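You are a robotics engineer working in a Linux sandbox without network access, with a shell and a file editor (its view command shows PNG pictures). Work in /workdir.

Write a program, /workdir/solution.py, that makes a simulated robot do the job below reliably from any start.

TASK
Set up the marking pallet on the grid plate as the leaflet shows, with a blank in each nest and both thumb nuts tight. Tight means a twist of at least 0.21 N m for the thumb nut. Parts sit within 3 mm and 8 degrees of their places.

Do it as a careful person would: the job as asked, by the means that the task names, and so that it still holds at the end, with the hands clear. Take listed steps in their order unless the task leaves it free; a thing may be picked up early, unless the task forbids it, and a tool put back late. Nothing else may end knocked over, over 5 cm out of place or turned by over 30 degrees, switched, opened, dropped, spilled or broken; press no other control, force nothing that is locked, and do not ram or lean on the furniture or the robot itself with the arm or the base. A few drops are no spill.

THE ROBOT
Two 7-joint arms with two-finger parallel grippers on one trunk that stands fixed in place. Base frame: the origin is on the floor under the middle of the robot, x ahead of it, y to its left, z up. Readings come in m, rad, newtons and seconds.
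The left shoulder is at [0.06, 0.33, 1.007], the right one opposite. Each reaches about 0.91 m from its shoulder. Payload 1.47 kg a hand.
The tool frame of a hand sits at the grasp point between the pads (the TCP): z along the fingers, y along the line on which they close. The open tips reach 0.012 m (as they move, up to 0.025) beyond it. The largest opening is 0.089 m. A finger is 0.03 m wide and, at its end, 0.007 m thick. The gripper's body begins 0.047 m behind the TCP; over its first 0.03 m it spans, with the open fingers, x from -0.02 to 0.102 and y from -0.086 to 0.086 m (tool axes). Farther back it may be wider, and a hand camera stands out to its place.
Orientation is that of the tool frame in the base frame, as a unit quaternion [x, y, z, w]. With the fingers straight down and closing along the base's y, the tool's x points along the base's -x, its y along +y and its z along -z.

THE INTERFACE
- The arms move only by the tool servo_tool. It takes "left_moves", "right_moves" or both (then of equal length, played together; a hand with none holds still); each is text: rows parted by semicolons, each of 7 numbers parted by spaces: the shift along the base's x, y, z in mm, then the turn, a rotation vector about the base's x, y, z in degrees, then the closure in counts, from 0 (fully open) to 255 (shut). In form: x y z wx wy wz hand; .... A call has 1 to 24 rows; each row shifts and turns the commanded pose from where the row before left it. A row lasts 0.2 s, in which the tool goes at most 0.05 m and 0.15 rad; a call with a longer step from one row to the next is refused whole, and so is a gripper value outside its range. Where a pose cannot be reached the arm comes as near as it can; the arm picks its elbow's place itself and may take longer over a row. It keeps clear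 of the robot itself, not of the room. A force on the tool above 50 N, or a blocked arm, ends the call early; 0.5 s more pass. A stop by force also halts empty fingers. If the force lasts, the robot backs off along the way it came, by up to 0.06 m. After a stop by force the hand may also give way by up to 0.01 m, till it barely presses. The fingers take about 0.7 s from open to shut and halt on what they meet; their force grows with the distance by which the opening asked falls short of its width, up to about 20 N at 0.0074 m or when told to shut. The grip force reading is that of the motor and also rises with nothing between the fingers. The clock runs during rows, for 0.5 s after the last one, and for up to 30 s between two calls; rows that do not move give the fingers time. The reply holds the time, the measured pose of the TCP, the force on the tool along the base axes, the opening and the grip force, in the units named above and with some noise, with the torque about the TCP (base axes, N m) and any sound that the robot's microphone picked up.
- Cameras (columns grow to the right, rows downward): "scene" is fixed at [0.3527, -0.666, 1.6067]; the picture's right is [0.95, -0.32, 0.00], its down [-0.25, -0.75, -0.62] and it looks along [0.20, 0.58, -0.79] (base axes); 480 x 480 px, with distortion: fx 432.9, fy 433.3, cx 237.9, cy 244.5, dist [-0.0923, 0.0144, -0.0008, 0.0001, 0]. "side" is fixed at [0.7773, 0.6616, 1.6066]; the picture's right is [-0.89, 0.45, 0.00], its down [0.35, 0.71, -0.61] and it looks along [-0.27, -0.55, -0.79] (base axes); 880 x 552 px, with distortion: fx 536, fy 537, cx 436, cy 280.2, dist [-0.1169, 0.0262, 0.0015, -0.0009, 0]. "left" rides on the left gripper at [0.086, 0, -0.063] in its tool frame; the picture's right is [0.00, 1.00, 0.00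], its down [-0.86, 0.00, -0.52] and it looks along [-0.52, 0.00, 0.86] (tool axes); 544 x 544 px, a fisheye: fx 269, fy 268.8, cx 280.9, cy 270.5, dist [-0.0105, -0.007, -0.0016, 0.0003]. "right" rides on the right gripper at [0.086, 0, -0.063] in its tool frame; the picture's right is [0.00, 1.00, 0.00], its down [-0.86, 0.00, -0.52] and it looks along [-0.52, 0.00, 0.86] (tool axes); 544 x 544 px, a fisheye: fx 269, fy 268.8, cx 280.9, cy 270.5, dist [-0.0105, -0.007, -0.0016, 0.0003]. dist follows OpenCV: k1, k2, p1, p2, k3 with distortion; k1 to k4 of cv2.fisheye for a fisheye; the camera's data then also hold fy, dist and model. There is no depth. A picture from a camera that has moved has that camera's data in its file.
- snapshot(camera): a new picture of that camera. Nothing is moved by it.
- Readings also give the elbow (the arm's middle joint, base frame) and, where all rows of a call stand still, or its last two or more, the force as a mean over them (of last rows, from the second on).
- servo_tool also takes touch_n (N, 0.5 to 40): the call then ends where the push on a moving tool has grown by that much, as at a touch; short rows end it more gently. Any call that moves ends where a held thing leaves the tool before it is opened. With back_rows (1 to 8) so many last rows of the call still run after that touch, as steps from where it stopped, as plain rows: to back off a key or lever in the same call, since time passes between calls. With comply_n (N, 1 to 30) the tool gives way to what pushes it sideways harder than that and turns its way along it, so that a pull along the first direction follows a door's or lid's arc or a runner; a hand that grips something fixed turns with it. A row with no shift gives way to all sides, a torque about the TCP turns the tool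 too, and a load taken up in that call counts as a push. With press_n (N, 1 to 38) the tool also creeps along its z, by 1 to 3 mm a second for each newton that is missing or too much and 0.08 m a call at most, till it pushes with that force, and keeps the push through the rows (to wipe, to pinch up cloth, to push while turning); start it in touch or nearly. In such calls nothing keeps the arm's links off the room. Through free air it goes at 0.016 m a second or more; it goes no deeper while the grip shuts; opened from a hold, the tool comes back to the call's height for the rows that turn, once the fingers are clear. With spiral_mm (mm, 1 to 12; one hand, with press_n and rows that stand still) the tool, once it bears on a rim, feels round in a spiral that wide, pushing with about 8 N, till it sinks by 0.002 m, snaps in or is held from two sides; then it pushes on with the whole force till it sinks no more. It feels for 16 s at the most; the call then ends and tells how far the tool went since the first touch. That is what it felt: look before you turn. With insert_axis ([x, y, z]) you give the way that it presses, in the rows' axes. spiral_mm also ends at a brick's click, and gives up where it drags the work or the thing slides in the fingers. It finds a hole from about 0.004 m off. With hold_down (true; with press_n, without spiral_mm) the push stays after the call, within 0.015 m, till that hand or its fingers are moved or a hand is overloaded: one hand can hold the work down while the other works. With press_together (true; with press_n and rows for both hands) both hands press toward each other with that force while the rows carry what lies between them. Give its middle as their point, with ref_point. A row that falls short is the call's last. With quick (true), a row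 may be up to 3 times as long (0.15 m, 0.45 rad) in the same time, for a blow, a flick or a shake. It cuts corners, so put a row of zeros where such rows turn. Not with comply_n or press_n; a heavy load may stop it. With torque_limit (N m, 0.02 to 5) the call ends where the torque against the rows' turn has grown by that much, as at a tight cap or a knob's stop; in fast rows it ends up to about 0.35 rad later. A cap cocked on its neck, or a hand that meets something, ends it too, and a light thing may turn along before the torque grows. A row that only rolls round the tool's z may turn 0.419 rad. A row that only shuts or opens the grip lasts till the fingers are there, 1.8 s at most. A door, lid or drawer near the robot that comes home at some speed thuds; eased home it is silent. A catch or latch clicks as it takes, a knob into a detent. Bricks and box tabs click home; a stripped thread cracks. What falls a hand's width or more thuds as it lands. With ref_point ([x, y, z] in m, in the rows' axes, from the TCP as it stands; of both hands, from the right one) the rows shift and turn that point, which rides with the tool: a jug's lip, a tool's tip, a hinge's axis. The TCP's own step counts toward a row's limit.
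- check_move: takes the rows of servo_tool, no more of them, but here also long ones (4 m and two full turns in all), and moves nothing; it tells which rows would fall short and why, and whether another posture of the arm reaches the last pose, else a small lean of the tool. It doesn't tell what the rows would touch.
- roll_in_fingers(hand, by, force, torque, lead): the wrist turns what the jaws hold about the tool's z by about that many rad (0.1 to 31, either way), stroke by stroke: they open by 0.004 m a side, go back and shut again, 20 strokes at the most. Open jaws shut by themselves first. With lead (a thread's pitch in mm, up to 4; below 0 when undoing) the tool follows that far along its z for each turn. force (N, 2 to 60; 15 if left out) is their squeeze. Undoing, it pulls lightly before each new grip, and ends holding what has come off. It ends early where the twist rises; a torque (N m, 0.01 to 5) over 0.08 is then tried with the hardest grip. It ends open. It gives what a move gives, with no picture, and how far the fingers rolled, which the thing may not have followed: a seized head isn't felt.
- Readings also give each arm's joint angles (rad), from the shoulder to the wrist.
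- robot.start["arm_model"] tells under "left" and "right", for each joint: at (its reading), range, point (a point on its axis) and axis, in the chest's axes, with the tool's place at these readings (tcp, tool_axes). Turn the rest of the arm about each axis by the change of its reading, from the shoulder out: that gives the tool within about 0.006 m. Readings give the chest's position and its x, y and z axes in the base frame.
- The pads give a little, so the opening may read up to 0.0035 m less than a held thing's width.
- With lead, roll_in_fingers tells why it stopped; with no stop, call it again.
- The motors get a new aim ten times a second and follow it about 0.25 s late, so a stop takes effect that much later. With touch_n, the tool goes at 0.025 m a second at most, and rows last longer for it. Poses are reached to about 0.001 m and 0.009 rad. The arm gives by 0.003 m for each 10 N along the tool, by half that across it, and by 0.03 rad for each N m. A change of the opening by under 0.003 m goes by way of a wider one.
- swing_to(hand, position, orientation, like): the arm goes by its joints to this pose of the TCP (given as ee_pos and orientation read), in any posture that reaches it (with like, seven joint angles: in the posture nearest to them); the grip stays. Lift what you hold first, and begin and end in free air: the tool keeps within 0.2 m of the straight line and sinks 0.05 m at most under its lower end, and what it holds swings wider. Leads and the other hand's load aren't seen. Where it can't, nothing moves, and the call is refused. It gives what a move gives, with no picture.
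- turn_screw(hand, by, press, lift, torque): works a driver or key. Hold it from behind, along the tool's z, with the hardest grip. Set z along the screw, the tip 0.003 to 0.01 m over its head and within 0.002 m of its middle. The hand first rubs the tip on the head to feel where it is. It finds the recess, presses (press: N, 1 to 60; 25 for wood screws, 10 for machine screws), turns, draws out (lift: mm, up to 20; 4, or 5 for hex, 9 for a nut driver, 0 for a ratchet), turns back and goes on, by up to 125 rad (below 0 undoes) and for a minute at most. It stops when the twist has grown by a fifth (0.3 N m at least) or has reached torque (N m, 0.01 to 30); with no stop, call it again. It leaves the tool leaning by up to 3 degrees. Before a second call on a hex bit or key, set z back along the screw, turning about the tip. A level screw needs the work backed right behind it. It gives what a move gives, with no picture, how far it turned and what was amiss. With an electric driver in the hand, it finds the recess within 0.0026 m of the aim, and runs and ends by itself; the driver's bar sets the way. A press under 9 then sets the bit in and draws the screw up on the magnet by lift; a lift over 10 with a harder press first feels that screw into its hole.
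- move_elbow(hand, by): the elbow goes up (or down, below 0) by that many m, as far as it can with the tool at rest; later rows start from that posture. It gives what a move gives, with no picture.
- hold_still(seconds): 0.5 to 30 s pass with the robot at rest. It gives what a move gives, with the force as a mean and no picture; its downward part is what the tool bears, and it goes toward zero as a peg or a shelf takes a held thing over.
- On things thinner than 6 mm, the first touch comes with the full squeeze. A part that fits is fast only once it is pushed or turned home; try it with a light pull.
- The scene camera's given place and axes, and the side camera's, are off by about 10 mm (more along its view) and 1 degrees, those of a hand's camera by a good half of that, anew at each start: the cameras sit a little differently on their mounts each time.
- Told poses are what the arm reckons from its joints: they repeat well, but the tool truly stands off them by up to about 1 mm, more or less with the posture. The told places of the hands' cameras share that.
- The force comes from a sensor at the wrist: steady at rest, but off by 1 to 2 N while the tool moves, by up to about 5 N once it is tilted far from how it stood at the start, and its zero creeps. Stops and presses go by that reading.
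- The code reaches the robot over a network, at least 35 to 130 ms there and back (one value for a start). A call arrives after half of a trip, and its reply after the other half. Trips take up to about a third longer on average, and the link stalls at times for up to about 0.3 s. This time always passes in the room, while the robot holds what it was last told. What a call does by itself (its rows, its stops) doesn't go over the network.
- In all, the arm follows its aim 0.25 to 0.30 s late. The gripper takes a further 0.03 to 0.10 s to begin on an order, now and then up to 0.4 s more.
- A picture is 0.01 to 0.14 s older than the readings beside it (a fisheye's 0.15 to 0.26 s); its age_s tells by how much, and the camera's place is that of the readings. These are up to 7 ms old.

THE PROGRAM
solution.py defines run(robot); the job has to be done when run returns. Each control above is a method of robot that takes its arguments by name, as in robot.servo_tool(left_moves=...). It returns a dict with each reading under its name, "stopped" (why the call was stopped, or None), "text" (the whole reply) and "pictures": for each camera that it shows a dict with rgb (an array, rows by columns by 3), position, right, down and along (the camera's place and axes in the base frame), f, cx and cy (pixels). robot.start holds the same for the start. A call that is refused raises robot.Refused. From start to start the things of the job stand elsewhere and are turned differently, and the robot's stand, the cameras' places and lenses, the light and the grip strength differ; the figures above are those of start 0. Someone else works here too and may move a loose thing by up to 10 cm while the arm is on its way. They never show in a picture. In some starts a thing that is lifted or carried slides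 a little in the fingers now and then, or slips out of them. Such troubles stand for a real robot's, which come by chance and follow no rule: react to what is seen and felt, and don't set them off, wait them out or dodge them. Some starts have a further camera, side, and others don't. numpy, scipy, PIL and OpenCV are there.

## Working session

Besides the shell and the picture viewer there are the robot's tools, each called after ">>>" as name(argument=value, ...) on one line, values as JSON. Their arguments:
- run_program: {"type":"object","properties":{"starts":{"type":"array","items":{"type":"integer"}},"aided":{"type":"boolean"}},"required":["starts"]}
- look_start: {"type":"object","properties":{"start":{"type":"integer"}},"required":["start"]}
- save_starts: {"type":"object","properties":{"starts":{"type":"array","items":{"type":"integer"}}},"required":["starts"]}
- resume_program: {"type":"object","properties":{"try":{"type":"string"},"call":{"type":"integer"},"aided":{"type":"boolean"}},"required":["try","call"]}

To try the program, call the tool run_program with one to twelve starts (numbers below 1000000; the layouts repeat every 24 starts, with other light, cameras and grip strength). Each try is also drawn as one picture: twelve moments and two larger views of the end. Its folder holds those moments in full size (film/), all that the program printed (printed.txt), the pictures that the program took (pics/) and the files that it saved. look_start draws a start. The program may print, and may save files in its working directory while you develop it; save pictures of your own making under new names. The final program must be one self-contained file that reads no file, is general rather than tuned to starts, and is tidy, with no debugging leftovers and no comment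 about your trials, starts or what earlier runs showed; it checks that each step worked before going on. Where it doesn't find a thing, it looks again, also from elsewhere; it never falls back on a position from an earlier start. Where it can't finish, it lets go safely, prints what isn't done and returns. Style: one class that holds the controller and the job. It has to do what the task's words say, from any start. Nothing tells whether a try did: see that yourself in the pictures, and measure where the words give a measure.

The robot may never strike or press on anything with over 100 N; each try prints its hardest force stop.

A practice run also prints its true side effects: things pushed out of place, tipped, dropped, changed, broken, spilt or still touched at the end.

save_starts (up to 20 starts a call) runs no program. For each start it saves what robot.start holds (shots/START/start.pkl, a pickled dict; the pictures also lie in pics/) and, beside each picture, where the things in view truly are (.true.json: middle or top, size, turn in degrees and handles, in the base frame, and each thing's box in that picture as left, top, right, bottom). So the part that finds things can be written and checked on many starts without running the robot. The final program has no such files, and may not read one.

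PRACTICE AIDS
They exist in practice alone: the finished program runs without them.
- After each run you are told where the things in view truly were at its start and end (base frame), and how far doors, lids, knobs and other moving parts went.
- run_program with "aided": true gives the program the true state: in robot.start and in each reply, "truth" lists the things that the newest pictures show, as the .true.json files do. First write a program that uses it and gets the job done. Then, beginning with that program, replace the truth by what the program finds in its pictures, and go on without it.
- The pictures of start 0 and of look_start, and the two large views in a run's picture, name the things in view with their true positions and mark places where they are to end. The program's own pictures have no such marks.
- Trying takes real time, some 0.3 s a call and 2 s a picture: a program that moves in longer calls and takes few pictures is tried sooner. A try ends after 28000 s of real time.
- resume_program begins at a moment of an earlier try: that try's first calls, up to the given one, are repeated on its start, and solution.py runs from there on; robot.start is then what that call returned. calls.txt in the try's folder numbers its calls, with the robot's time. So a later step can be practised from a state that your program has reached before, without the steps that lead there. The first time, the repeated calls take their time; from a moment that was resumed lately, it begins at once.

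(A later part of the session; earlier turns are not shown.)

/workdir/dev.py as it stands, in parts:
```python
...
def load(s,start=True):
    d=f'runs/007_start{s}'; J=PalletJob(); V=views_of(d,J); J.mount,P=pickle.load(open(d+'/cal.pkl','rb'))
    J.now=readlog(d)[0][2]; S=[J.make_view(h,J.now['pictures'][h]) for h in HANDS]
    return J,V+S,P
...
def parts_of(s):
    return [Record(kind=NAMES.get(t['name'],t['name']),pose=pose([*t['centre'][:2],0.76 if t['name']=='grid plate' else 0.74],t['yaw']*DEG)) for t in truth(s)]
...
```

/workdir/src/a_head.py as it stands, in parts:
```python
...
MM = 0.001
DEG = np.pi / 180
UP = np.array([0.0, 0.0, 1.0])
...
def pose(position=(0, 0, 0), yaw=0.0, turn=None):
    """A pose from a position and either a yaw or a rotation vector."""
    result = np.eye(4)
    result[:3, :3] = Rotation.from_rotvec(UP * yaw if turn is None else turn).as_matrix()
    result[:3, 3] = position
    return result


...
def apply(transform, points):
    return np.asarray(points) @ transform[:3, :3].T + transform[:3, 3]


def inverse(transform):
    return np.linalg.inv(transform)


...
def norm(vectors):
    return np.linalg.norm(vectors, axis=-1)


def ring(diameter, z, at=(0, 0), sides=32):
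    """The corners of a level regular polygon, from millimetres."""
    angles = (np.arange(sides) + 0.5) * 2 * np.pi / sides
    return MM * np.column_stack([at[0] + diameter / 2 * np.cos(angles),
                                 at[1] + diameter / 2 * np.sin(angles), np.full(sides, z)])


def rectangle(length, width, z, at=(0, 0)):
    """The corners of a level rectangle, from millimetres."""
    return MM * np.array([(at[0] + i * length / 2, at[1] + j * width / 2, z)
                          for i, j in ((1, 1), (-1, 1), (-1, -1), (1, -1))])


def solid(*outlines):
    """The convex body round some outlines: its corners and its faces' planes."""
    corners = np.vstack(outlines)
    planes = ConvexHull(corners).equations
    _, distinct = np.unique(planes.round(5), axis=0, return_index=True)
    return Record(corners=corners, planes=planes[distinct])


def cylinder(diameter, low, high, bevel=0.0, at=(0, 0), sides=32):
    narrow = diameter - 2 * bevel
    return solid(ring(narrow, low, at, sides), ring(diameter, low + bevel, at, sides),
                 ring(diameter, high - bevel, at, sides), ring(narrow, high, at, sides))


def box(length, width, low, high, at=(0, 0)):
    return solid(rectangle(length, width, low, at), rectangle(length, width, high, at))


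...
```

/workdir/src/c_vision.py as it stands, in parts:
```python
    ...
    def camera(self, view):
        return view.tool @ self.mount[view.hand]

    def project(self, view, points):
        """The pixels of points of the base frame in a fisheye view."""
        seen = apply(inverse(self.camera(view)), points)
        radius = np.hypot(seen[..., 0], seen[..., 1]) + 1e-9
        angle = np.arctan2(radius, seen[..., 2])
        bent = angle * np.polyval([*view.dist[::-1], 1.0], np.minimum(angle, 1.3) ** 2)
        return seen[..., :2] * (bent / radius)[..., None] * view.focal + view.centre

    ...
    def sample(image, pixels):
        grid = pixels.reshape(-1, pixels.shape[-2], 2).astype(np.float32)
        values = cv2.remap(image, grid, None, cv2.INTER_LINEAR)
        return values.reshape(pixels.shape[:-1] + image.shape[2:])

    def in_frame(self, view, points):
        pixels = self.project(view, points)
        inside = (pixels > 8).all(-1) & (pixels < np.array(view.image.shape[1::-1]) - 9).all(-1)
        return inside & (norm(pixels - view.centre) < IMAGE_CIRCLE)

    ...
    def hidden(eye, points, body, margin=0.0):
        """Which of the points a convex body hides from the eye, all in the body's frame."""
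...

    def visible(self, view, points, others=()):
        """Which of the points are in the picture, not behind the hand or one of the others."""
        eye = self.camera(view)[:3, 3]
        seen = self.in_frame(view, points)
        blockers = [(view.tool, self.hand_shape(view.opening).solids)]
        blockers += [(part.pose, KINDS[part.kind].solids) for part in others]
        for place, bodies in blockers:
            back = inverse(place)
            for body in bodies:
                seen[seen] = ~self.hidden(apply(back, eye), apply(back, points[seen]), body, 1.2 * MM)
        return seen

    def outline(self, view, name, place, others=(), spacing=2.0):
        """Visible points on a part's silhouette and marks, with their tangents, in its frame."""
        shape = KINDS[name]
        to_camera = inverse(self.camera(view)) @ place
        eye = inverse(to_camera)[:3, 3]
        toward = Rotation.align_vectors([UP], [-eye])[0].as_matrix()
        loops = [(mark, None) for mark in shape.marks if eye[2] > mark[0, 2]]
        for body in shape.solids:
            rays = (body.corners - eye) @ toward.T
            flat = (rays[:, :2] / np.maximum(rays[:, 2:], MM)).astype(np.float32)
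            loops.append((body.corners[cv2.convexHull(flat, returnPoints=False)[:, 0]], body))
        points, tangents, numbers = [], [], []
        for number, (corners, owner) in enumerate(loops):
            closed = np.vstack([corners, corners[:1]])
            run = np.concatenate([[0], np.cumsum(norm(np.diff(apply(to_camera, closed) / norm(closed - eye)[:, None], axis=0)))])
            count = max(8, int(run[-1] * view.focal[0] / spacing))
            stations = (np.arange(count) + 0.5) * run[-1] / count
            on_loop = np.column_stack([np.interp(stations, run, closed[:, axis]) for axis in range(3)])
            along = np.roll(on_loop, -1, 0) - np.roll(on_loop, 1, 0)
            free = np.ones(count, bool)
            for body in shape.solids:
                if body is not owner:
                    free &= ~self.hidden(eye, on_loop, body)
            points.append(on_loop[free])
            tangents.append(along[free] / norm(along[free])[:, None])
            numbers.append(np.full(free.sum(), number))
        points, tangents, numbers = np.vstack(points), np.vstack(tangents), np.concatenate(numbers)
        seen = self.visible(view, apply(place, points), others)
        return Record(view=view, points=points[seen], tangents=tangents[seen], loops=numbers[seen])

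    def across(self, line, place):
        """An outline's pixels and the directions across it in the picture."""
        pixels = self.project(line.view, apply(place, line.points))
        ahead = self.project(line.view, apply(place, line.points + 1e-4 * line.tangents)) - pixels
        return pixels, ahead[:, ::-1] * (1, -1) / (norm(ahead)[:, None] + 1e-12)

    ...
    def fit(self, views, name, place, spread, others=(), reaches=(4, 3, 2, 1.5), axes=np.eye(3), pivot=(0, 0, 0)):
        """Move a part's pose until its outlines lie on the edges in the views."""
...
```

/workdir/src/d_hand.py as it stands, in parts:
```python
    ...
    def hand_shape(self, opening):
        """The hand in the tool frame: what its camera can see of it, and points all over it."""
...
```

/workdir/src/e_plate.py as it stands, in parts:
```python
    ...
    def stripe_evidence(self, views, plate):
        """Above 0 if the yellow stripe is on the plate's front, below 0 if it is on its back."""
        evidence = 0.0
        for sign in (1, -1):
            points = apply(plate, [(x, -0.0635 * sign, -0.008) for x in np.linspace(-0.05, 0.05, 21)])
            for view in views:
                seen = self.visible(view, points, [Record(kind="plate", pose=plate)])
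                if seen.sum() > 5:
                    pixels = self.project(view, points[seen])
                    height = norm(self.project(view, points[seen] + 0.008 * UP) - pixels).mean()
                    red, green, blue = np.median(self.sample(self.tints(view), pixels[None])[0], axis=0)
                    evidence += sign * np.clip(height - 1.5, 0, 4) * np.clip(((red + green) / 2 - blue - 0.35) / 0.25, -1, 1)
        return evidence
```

```bash
cd /workdir && cat > src/b_const.py <<'E'
def kind(solids, marks=(), period=0.0, colour=None, grips=(), two_sided=True, falls=()):
    """A sort of part.

    solids and marks give its look.  period is its symmetry about z, 0 if it is round.  colour
    bounds its brightness, red over green and green over blue, as logarithms against the bench.
    Each grip is the jaws' direction in degrees, the width, and half the length and the heights of
    the face that they hold.  A two-sided part is the same upside down; falls are the other ways
    it may come to lie, as rotation vectors in degrees.
    """
    corners = np.vstack([body.corners for body in solids])
    return Record(solids=solids, marks=marks, period=period, colour=colour, grips=grips, two_sided=two_sided,
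                  attitudes=[pose(turn=DEG * np.array(turn)) for turn in ((0, 0, 0), *falls)], corners=corners,
                  height=corners[:, 2].max(), radius=norm(corners[:, :2]).max(),
                  middle=UP * corners[:, 2].max() / 2)


def nest(pocket, colour):
    return kind([box(50, 104, 0, 14)], [ring(11, 14, (0, -40)), ring(11, 14, (0, 40)), pocket], np.pi, colour,
                [(0, 50, 52, 0, 14)], False, [(90, 0, 0), (180, 0, 0)])


# The hand camera's nominal place in the tool frame; its columns are right, down and along.
CAMERA_MOUNT = np.array([[0, -0.85608, -0.51683, 0.0862], [1, 0, 0, 0],
                         [0, -0.51683, 0.85608, -0.0632], [0, 0, 0, 1]])
BENCH = 0.74
PLATE_TOP = BENCH + 0.020
HOLES = [(25 * i, 40 * j) for i in range(-5, 6) for j in (-1, 0, 1) if j or abs(i) < 5]
STUDS = [(-125, 0), (125, 0)]

GREY = ((-3, 3), (-0.12, 0.12), (-0.15, 0.12))
DARK = ((-4, -0.5), (-0.1, 0.12), (-0.15, 0.12))
BLUE = ((-3, 1), (-2, -0.2), (-2, -0.22))
ON_ITS_SIDE = [(90, 0, 0)]
KINDS = {
    "plate": kind([box(290, 124, -16, 0)] + [cylinder(8, 0, 41, 1, at, 12) for at in STUDS],
                  [ring(10.4, 0, at, 16) for at in HOLES], np.pi),
    "leaflet": kind([solid(rectangle(0, 420, 0), rectangle(0, 420, 0, (150, 0)), rectangle(0, 420, 275, (150, 0)))]),
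    "pin": kind([cylinder(10, 0, 30, 1.5, sides=24)], colour=GREY, grips=[(0, 10, 0, 1.5, 28.5)], falls=ON_ITS_SIDE),
    "spacer": kind([cylinder(20, 0, 27.5)], [ring(9, 27.5)], colour=BLUE, grips=[(0, 20, 0, 0, 27)], falls=ON_ITS_SIDE),
    "target": kind([cylinder(20, 13, 27, 0.7), cylinder(10, 0, 13, 1.0)], [ring(15, 27), ring(6, 27)],
                   colour=((-3, 1), (0.28, 1.0), (0.15, 1.0)), grips=[(0, 20, 0, 14, 26)], two_sided=False,
                   falls=[(90, 0, 0), (180, 0, 0)]),
    "nut": kind([cylinder(28, 0, 14, 1.0)], [ring(8, 14)], colour=DARK, grips=[(0, 27.5, 2, 1, 13)], falls=ON_ITS_SIDE),
    "round nest": nest(ring(37, 14), ((-1, 1), (0.04, 0.16), (0.08, 0.3))),
    "oblong nest": nest(rectangle(29, 45, 14), ((0.1, 2), (-0.03, 0.07), (-0.04, 0.07))),
    "hexagon nest": nest(ring(38.1, 14, sides=6), DARK),
    "round blank": kind([cylinder(36, 0, 20, 0.7)], colour=((-3, 1), (0.55, 3), (-0.25, 0.15)),
                        grips=[(0, 36, 0, 1, 19)], falls=ON_ITS_SIDE),
    "oblong blank": kind([box(28, 44, 0, 20)], (), np.pi, BLUE, [(0, 28, 22, 0, 20), (90, 44, 14, 0, 20)],
                         falls=[(90, 0, 0), (0, 90, 0)]),
    "hexagon blank": kind([cylinder(36.95, 0, 20, 0.7, sides=6)], (), np.pi / 3, ((-3, 1), (0.08, 0.38), (0.42, 2)),
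                          [(0, 32, 9, 1, 19), (90, 37, 0, 1, 19)], falls=[(0, 90, 0)]),
    "mask": kind([box(284, 44, 0, 6)] + [box(120, 3, 6, 18, (0, y)) for y in (-20.5, 20.5)],
                 [ring(9, 6, at) for at in STUDS] + [rectangle(20, 22, 6, (x, 0)) for x in (-75, 0, 75)], np.pi,
                 ((-3, 1), (-1.5, -0.18), (0.12, 1)), [(90, 44, 60, 0, 18)], False),
}

IMAGE_CIRCLE = 284
FAINT_EDGE = 0.025
EDGE_NOISE = 0.8
FEWEST_HOLES = 16
WIDE_REACH = (8, 6, 4, 3, 2, 1.5)
# The part of the bench that the job takes up: x from, x to, y from, y to.
WORK_AREA = (0.2, 1.0, -0.62, 0.72)

# The arm: shoulder to wrist at full stretch (less a margin), and the wrist's place behind the TCP.
STRETCH = 0.642
WRIST_BACK, WRIST_ASIDE = 0.2468, 0.076
FULL_OPENING = 0.0889
E
python3 - <<'E'
s=open('/workdir/src/c_vision.py').read()
old=s[s.index("    def visible("):s.index("    def outline(")]
new='''    def visible(self, view, points, others=()):
        """Which of the points are in the picture, not behind the hand or one of the others."""
        eye = self.camera(view)[:3, 3]
        seen = self.in_frame(view, points)
        rays = (points - eye) / norm(points - eye)[:, None]
        blockers = [(view.tool, self.hand_shape(view.opening).solids)]
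        for place, bodies in blockers + [(part.pose, KINDS[part.kind].solids) for part in others]:
            back = inverse(place)
            for body in bodies:
                toward = apply(place, body.middle) - eye
                near = seen & (np.abs(rays @ toward) ** 2 > toward @ toward - (body.radius + 3 * MM) ** 2)
                if near.any():
                    seen[near] = ~self.hidden(apply(back, eye), apply(back, points[near]), body, 1.2 * MM)
        return seen

'''
s=s.replace(old,new)
s=s.replace('''        toward = Rotation.align_vectors([UP], [-eye])[0].as_matrix()
''','''        toward = np.linalg.svd([shape.middle - eye])[2][::-1]
        toward[2] *= np.sign(toward[2] @ (shape.middle - eye))
''')
s=s.replace('''        loops = [(mark, None) for mark in shape.marks if eye[2] > mark[0, 2]]
''','''        loops = []
''')
s=s.replace('''        points, tangents, numbers = [], [], []
''','''        loops += [(mark, None) for mark in shape.marks if eye[2] > mark[0, 2] + 0.2 * norm(eye)]
        points, tangents, numbers = [], [], []
''')
s=s.replace('''            free = np.ones(count, bool)
            for body in shape.solids:
                if body is not owner:
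                    free &= ~self.hidden(eye, on_loop, body)
            points.append(on_loop[free])
            tangents.append(along[free] / norm(along[free])[:, None])
            numbers.append(np.full(free.sum(), number))
''','''            points.append(on_loop)
            tangents.append(along / norm(along)[:, None])
            numbers.append(np.full(count, number))
''').replace("for number, (corners, owner) in","for number, corners in").replace("loops += [(mark, None) for","loops += [mark for").replace("loops.append((body.corners[cv2.convexHull(flat, returnPoints=False)[:, 0]], body))","loops.append(body.corners[cv2.convexHull(flat, returnPoints=False)[:, 0]])")
s=s.replace('''        return Record(view=view, points=points[seen], tangents=tangents[seen], loops=numbers[seen])''','''        for number, body in enumerate(shape.solids):
            seen &= (numbers == number) | ~self.hidden(eye, points, body)
        return Record(view=view, points=points[seen], tangents=tangents[seen], loops=numbers[seen], share=seen.mean())''')
s=s.replace('''        grid = pixels.reshape(-1, pixels.shape[-2], 2).astype(np.float32)
        values = cv2.remap(image, grid, None, cv2.INTER_LINEAR)
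        return values.reshape(pixels.shape[:-1] + image.shape[2:])''','''        count = pixels.size // 2
        rows = np.zeros((count // 256 + 1, 256, 2), np.float32)
        rows.reshape(-1, 2)[:count] = pixels.reshape(-1, 2)
        values = cv2.remap(image, rows, None, cv2.INTER_LINEAR).reshape(-1, *image.shape[2:])
        return values[:count].reshape(pixels.shape[:-1] + image.shape[2:])''')
open('/workdir/src/c_vision.py','w').write(s)
s=open('/workdir/src/a_head.py').read()
s=s.replace("    return Record(corners=corners, planes=planes[distinct])","    middle = (corners.min(0) + corners.max(0)) / 2\n    return Record(corners=corners, planes=planes[distinct], middle=middle, radius=norm(corners - middle).max())")
open('/workdir/src/a_head.py','w').write(s)
s=open('/workdir/src/e_plate.py').read()
s=s.replace("""                    red, green, blue = np.median(self.sample(self.tints(view), pixels[None])[0], axis=0)
                    evidence += sign * np.clip(height - 1.5, 0, 4) * np.clip(((red + green) / 2 - blue - 0.35) / 0.25, -1, 1)""","""                    yellow = np.median(self.sample(self.tints(view), pixels) @ (0, 0.5, 1))
                    evidence += sign * np.clip(height - 1.5, 0, 4) * np.clip((yellow - 0.3) / 0.25, -1, 1)""")
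open('/workdir/src/e_plate.py','w').write(s)
E
cat > src/f_search.py <<'E'
    # ------------------------------------------------------------------ finding things

    def tints(self, view):
        """The view's brightness, red over green and green over blue, as logarithms against the bench."""
        if view.tints is None:
            logs = np.log(view.image + 4) @ np.float32([[1 / 3, 1, 0], [1 / 3, -1, 1], [1 / 3, 0, -1]])
            spots = np.mgrid[0.3:0.9:0.01, -0.55:0.55:0.01, BENCH:1:1].reshape(3, -1).T
            spots = spots[self.visible(view, spots)]
            colours = self.sample(logs, self.project(view, spots))
            weights = norm(spots - self.camera(view)[:3, 3]) ** -1.0
            alike = np.exp(-norm((colours[::7, None] - colours) / (0.2, 0.04, 0.04)) ** 2) * weights
            commonest = alike[alike.sum(1).argmax()]
            view.tints = logs - np.float32(commonest @ colours / commonest.sum())
        return view.tints

    def grain(self, view):
        """Per pixel: how plainly an edge runs there, and the cosine and sine of twice its normal."""
        if view.grain is None:
            down, right = np.gradient(self.tints(view) * np.float32([1, 0.5, 0.5]), axis=(0, 1))
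            tensor = np.stack([right ** 2 + down ** 2, right ** 2 - down ** 2, 2 * right * down], 2).sum(3)
            tensor = cv2.GaussianBlur(tensor, (0, 0), 0.8)
            view.grain = tensor / (tensor[..., :1] + FAINT_EDGE ** 2)
        return view.grain

    @staticmethod
    def has_colour(tints, colour):
        low, high = np.transpose(colour)
        return ((tints > low) & (tints < high)).all(-1).astype(np.float32)

    def seeds(self, views, name, area, floor, others):
        """Places on a level where the views show something like this kind of part, best first."""
        shape, cell = KINDS[name], 4 * MM
        grid = np.mgrid[area[0]:area[1]:cell, area[2]:area[3]:cell]
        points = np.column_stack([*grid.reshape(2, -1), np.full(grid[0].size, floor + min(0.7 * shape.height, 0.016))])
        total, weights = np.zeros(len(points)), np.full(len(points), 1e-3)
        for view in views:
            appeal = self.has_colour(self.tints(view), shape.colour)
            if name == "pin":
                appeal = cv2.erode(appeal, np.ones((5, 5))) * self.grain(view)[..., 0]
            distance = norm(points - self.camera(view)[:3, 3])
            seen = distance < FARTHEST_LOOK
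            seen[seen] = self.visible(view, points[seen], others)
            total[seen] += self.sample(cv2.blur(appeal, (3, 3)), self.project(view, points[seen])) / distance[seen] ** 2
            weights[seen] += 1 / distance[seen] ** 2
        appeal, size = (total / weights).reshape(grid[0].shape), max(0.5 * shape.radius, 4 * MM) / cell
        appeal = ndimage.gaussian_filter(appeal, size) - 0.7 * ndimage.gaussian_filter(appeal, 3 * size)
        peaks = np.flatnonzero((appeal == ndimage.maximum_filter(appeal, int(2 * size) + 3)) & (appeal > 0.04))
        return points[peaks[np.argsort(-appeal.flat[peaks])]]

    def best_views(self, views, point, others, count=3):
        """The nearest views that show a place well."""
        probes = point + 0.012 * np.array([(0, 0, 0), (1, 1, 0), (1, -1, 0), (-1, 1, 0), (-1, -1, 0)])
        distances = [norm(point - self.camera(view)[:3, 3]) / (self.visible(view, probes, others).mean() ** 2 + 1e-6)
                     for view in views]
        limit = min(FARTHEST_LOOK, 2 * min(distances))
        return [views[index] for index in np.argsort(distances)[:count] if distances[index] < limit]

    def likeness(self, views, name, place, others=(), shifts=np.zeros((1, 3)), spacing=2.0):
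        """From 0 to 1, how well the views show the part at a pose, for each of some shifts of it."""
        shape, total, count = KINDS[name], np.zeros(len(shifts)), 10.0
        for view in views:
            line = self.outline(view, name, place, others, spacing)
            if len(line.points) < 6:
                continue
            pixels, normals = self.across(line, place)
            middle = apply(place, shape.middle)
            inward = normals * np.sign(((self.project(view, middle) - pixels) * normals).sum(1))[:, None]
            pixels = pixels + (self.project(view, middle + shifts) - self.project(view, middle))[:, None]
            double = np.column_stack([normals[:, 0] ** 2 - normals[:, 1] ** 2, 2 * normals.prod(1)])
            merit = (self.sample(self.grain(view), pixels)[..., 1:] * double).sum(2)
            rim = line.loops == 0
            inside, outside = (self.has_colour(self.sample(self.tints(view), (pixels + step * inward)[:, rim]), shape.colour)
                               for step in (2.0, -4.0))
            if name == "pin":
                outside = self.sample(self.grain(view), (pixels - 6 * inward)[:, rim])[..., 0]
            colour = np.clip(inside.mean(1) / 0.6, 0, 1) * (1 - 0.7 * outside.mean(1))
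            total += merit.sum(1) * (0.2 + 0.8 * colour)
            count += len(line.points) / np.sqrt(line.share)
        return total / count

    @staticmethod
    def resting(name, attitude, spot, yaw, floor):
        """The pose of a part that lies in some attitude with its middle over a spot."""
        turned = pose(yaw=yaw) @ attitude
        middle = apply(turned, KINDS[name].middle)
        return pose([*(spot[:2] - middle[:2]), floor - apply(turned, KINDS[name].corners)[:, 2].min()]) @ turned

    def refine(self, views, name, place, others, spread=4 * MM, reaches=(4, 3, 2, 1.5)):
        """Fit a part that rests on something level, and judge the result."""
        shape = KINDS[name]
        turns = 0.06 if shape.period or abs(place[2, 2]) < 0.9 else 0
        place = self.fit(views, name, place, [spread, spread, 0, 0, 0, turns], others, reaches, pivot=shape.middle).pose
        return Record(kind=name, pose=place, merit=self.likeness(views, name, place, others)[0])

    def search(self, views, name, others, area=WORK_AREA, floor=BENCH, fallen=False, tries=8):
        """Everything that looks like this kind of part in an area, best first."""
        shape, found = KINDS[name], []
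        span = max(0.012, 0.4 * shape.radius) if not fallen else max(0.02, 0.5 * shape.radius)
        step = max(1.5 * MM, span / 12)
        shifts = np.mgrid[-span:span:step, -span:span:step, 0:1].reshape(3, -1).T
        for seed in self.seeds(views, name, area, floor, others)[:tries]:
            near = [part for part in others if self.apart(part, seed) < 0.1 + shape.radius]
            chosen, guesses = self.best_views(views, seed, near), []
            for attitude in shape.attitudes if fallen else shape.attitudes[:1]:
                period = shape.period if abs(attitude[2, 2]) > 0.9 else np.pi * (1 if shape.two_sided else 2)
                for yaw in np.arange(0, period + 1e-6, min(0.2, 0.006 / shape.radius)):
                    place = self.resting(name, attitude, seed, yaw, floor)
                    merits = self.likeness(chosen[:2], name, place, near, shifts, 4.0)
                    guesses.append((merits.max(), pose(shifts[merits.argmax()]) @ place))
            guesses = sorted(guesses, key=lambda guess: -guess[0])[:3]
            parts = [self.refine(chosen, name, place, near) for merit, place in guesses if merit > 0.08]
            found += sorted(parts, key=lambda part: -part.merit)[:1]
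        found.sort(key=lambda part: -part.merit)
        return [part for index, part in enumerate(found)
                if all(self.apart(rival, apply(part.pose, shape.middle)) > 2 * MM for rival in found[:index])]

    @staticmethod
    def apart(part, point):
        """Roughly how far a point is from a part's surface."""
        local = apply(inverse(part.pose), point)
        return min((body.planes[:, :3] @ local + body.planes[:, 3]).max() for body in KINDS[part.kind].solids)

    def find_leaflet(self, views):
        """The leaning board with the leaflet, by its bright lower edge and sides."""
        slope = np.array([np.cos(57 * DEG), 0, np.sin(57 * DEG)])
        border = [(0.008 * slope + (0, y, 0), slope) for y in np.linspace(-0.2, 0.2, 14)]
        border += [(up * slope + (0, side * 0.21, 0), (0, -side, 0)) for side in (-1, 1) for up in np.linspace(0.02, 0.2, 7)]
        edge, inward = (np.array(column) for column in zip(*border))
        places = np.mgrid[0.55:1.05:0.005, -0.3:0.4:0.005, BENCH:1:1].reshape(3, -1).T
        merit = np.zeros(len(places))
        for view in views:
            points = (places[:, None] + edge).reshape(-1, 3)
            bright = np.clip(self.tints(view) @ np.float32([1, 2, 2]), 0, 0.4)
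            inside, outside = (self.sample(bright, self.project(view, points + np.tile(step * inward, (len(places), 1))))
                               for step in (0.006, -0.012))
            merit += ((inside - outside) * self.visible(view, points)).reshape(len(places), -1).sum(1)
        return Record(kind="leaflet", pose=pose(places[merit.argmax()]))

E
echo "FARTHEST_LOOK = 0.5" >> src/b_const.py
cat > t9.py <<'E'
from dev import *
import time
CNT={'mask':1,'round nest':1,'oblong nest':1,'hexagon nest':1,'round blank':1,'oblong blank':1,'hexagon blank':1,'target':2,'spacer':2,'nut':2,'pin':6}
for s in map(int,sys.argv[1:]):
    J,V,P=load(s); T=parts_of(s); t=time.time()
    B=J.find_leaflet(V[16:]+[V[0],V[4]]); out=f'{s} B{B.pose[:2,3]} {time.time()-t:.0f}s '
    known=[Record(kind='plate',pose=P),B]
    for n,c in CNT.items():
        F=J.search(V,n,known,tries=60 if n=='pin' else 3+4*c); out+=f'| {n[0]+n.split()[-1][:2]} '
        for f in F[:c+1]:
            d=min([norm(f.pose[:2,3]-q.pose[:2,3]) for q in T if q.kind==n]+[9])
            out+=f'{f.merit*100:.0f}'+('' if d<.0025 else '?' if d==9 else f'({d*1000:.0f})' if d<.02 else 'x')+' '
        known+=F[:c]
    print(out,f'{time.time()-t:.0f}s'); pickle.dump([vars(k) for k in known],open(f'runs/007_start{s}/known.pkl','wb'))
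E
export OMP_NUM_THREADS=1; python3 t9.py 0 1 3 5 7 8 > v/o1 & python3 t9.py 10 11 13 15 19 22; wait; cat v/o1
```

```text
10 B[0.83 0.18] 2s | mma 72 | rne 77 32x | one 80 16x | hne 68 35x | rbl 91 | obl 83 33x | hbl 81 29x | tta 75 70 11x | ssp 81? 76? 16? | nnu 85? 83? 19? | ppi 50 50 48 28x 22x 21x 20x  21s
11 B[0.84 0.05] 1s | mma 62 | rne 80 35x | one 80 11x | hne 87 24x | rbl 90 | obl 83 35x | hbl 84 18x | tta 71 67 9x | ssp 85? 84? 13? | nnu 85? 82? 22? | ppi 49 48 43 42 22x 21x 21x  19s
13 B[ 0.84 -0.06] 1s | mma 73 | rne 78 19x | one 77 15x | hne 82 23x | rbl 85 | obl 85 16x | hbl 83 20x | tta 73 70 12x | ssp 82? 81? 10? | nnu 82? 82? 21? | ppi 51 47 47 45 43 41 25x  18s
15 B[0.82 0.05] 1s | mma 72 | rne 84 16x | one 78 16x | hne 80 27x | rbl 92 | obl 87 24x | hbl 81 32x | tta 71 64 11x | ssp 83? 77? | nnu 86? 73? 20? | ppi 52 49 46 23x 22x 22x 21x  19s
19 B[0.77 0.2 ] 2s | mma 75 | rne 80 26x | one 75 21x | hne 90 24x | rbl 93 | obl 84 40x | hbl 84 26x | tta 71 68 15x | ssp 86? 79? 16? | nnu 85? 84? 21? | ppi 56 51 47 47 29x 25x 24x  19s
22 B[0.86 0.12] 1s | mma 72 | rne 76 27x | one 67 15x | hne 72 27x | rbl 90 | obl 84 35x | hbl 81 18x | tta 70 64 14x | ssp 83? 81? 10? | nnu 84? 82? 22? | ppi 51 49 47 42 38 23x 23x  20s
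0 B[ 0.88 -0.06] 2s | mma 71 | rne 74 17x | one 64 16x | hne 68 27x | rbl 88 | obl 83 19x | hbl 81 33x | tta 67 61(3) 13x | ssp 81? 71? | nnu 77? 75? 20? | ppi 55(3) 53 46(4) 42 24x 21x 21x  21s
1 B[0.83 0.15] 2s | mma 70 | rne 82 27x | one 88 27x | hne 81 25x | rbl 90 | obl 86 39x | hbl 82 25x | tta 68 65 12x | ssp 87? 83? 16? | nnu 87? 72? 27? | ppi 46 45 25x 23x 22x 22x 20x  17s
3 B[0.68 0.09] 1s | mma 72 | rne 76 22x | one 77 15x | hne 61 20x | rbl 86 | obl 84 34x | hbl 82 20x | tta 68 61 12x | ssp 84? 80? 11? | nnu 83? 79? 12? | ppi 47 38 32 24x 22x 18x 17x  17s
5 B[0.83 0.05] 1s | mma 69 | rne 84 18x | one 83 10x | hne 72 33x | rbl 89 | obl 84 23x | hbl 81 20x | tta 68 63 12x | ssp 85? 84? 9? | nnu 82? 76? 20? | ppi 45 44 44 37 27x 26x 25x  20s
7 B[0.81 0.09] 1s | mma 76 | rne 76 22x | one 78 25x | hne 62 26x | rbl 89 | obl 86 35x | hbl 83 18x | tta 70 67 11x | ssp 82? 79? 14? | nnu 88? 82? 19? | ppi 55 52 48 24x 23x 20x 19x  20s
8 B[0.81 0.  ] 2s | mma 72 | rne 78 15x | one 66 19x | hne 78 30x | rbl 88 | obl 83 18x | hbl 80 22x | tta 68 66 14x | ssp 82? 76? 7? | nnu 82? 82? 17? | ppi 48 44 40 24x 23x 20x 19x  21s
```

```bash
cd /workdir; ls -la . src x; wc -l src/*
```

```text
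.:
total 136
drwxr-xr-x  9 agent agent  4096 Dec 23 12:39 .
drwxr-xr-x 22 root  root   4096 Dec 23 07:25 ..
-rw-r--r--  1 agent agent  1665 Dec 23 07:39 base.py
-rw-r--r--  1 agent agent   480 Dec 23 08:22 build.py
-rw-r--r--  1 agent agent  2285 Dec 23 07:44 cal0.py
-rw-r--r--  1 agent agent   224 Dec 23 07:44 cal3.npy
-rw-r--r--  1 agent agent  2824 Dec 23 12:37 dev.py
-rw-r--r--  1 agent agent  3577 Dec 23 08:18 geo.py
-rw-r--r--  1 agent agent   575 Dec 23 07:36 mont.py
drwxr-xr-x  2 agent agent  4096 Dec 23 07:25 pics
drwxr-xr-x 25 agent agent  4096 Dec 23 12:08 runs
drwxr-xr-x 30 agent agent  4096 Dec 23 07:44 shots
-rw-r--r--  1 agent agent 27599 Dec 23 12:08 solution.py
drwxr-xr-x  2 agent agent  4096 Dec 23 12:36 src
drwxr-xr-x  3 agent agent  4096 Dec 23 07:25 start0
-rw-r--r--  1 agent agent   885 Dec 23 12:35 t1.py
-rw-r--r--  1 agent agent  1513 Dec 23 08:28 t2.py
-rw-r--r--  1 agent agent   819 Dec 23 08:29 t3.py
-rw-r--r--  1 agent agent   318 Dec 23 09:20 t4.py
-rw-r--r--  1 agent agent  1107 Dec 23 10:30 t5.py
-rw-r--r--  1 agent agent   583 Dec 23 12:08 t6.py
-rw-r--r--  1 agent agent  1631 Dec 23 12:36 t7.py
-rw-r--r--  1 agent agent  1102 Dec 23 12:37 t8.py
-rw-r--r--  1 agent agent   886 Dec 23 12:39 t9.py
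drwxr-xr-x  2 agent agent  4096 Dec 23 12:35 v
drwxr-xr-x  2 agent agent  4096 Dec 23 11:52 x

src:
total 72
drwxr-xr-x 2 agent agent 4096 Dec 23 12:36 .
drwxr-xr-x 9 agent agent 4096 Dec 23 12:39 ..
-rw-r--r-- 1 agent agent 3840 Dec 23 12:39 a_head.py
-rw-r--r-- 1 agent agent 4137 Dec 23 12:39 b_const.py
-rw-r--r-- 1 agent agent 9441 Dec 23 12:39 c_vision.py
-rw-r--r-- 1 agent agent  533 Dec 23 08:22 class.py
-rw-r--r-- 1 agent agent 1698 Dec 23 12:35 d_hand.py
-rw-r--r-- 1 agent agent 4323 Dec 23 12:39 e_plate.py
-rw-r--r-- 1 agent agent 8926 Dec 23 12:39 f_search.py
-rw-r--r-- 1 agent agent 3675 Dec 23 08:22 h_motion.py
-rw-r--r-- 1 agent agent 1772 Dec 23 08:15 m0.py
-rw-r--r-- 1 agent agent  737 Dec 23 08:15 rec.py

x:
total 48
drwxr-xr-x 2 agent agent 4096 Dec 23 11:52 .
drwxr-xr-x 9 agent agent 4096 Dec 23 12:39 ..
-rw-r--r-- 1 agent agent 1492 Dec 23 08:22 collect.py
-rw-r--r-- 1 agent agent 3327 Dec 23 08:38 common.py
-rw-r--r-- 1 agent agent 5061 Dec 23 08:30 e1.py
-rw-r--r-- 1 agent agent 5711 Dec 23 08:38 e2.py
-rw-r--r-- 1 agent agent 3737 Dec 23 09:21 e3.py
-rw-r--r-- 1 agent agent 4868 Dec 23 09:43 e4.py
-rw-r--r-- 1 agent agent 4092 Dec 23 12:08 e5.py
  102 src/a_head.py
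   70 src/b_const.py
  162 src/c_vision.py
   12 src/class.py
   27 src/d_hand.py
   70 src/e_plate.py
  138 src/f_search.py
   70 src/h_motion.py
   31 src/m0.py
   16 src/rec.py
  698 total
```

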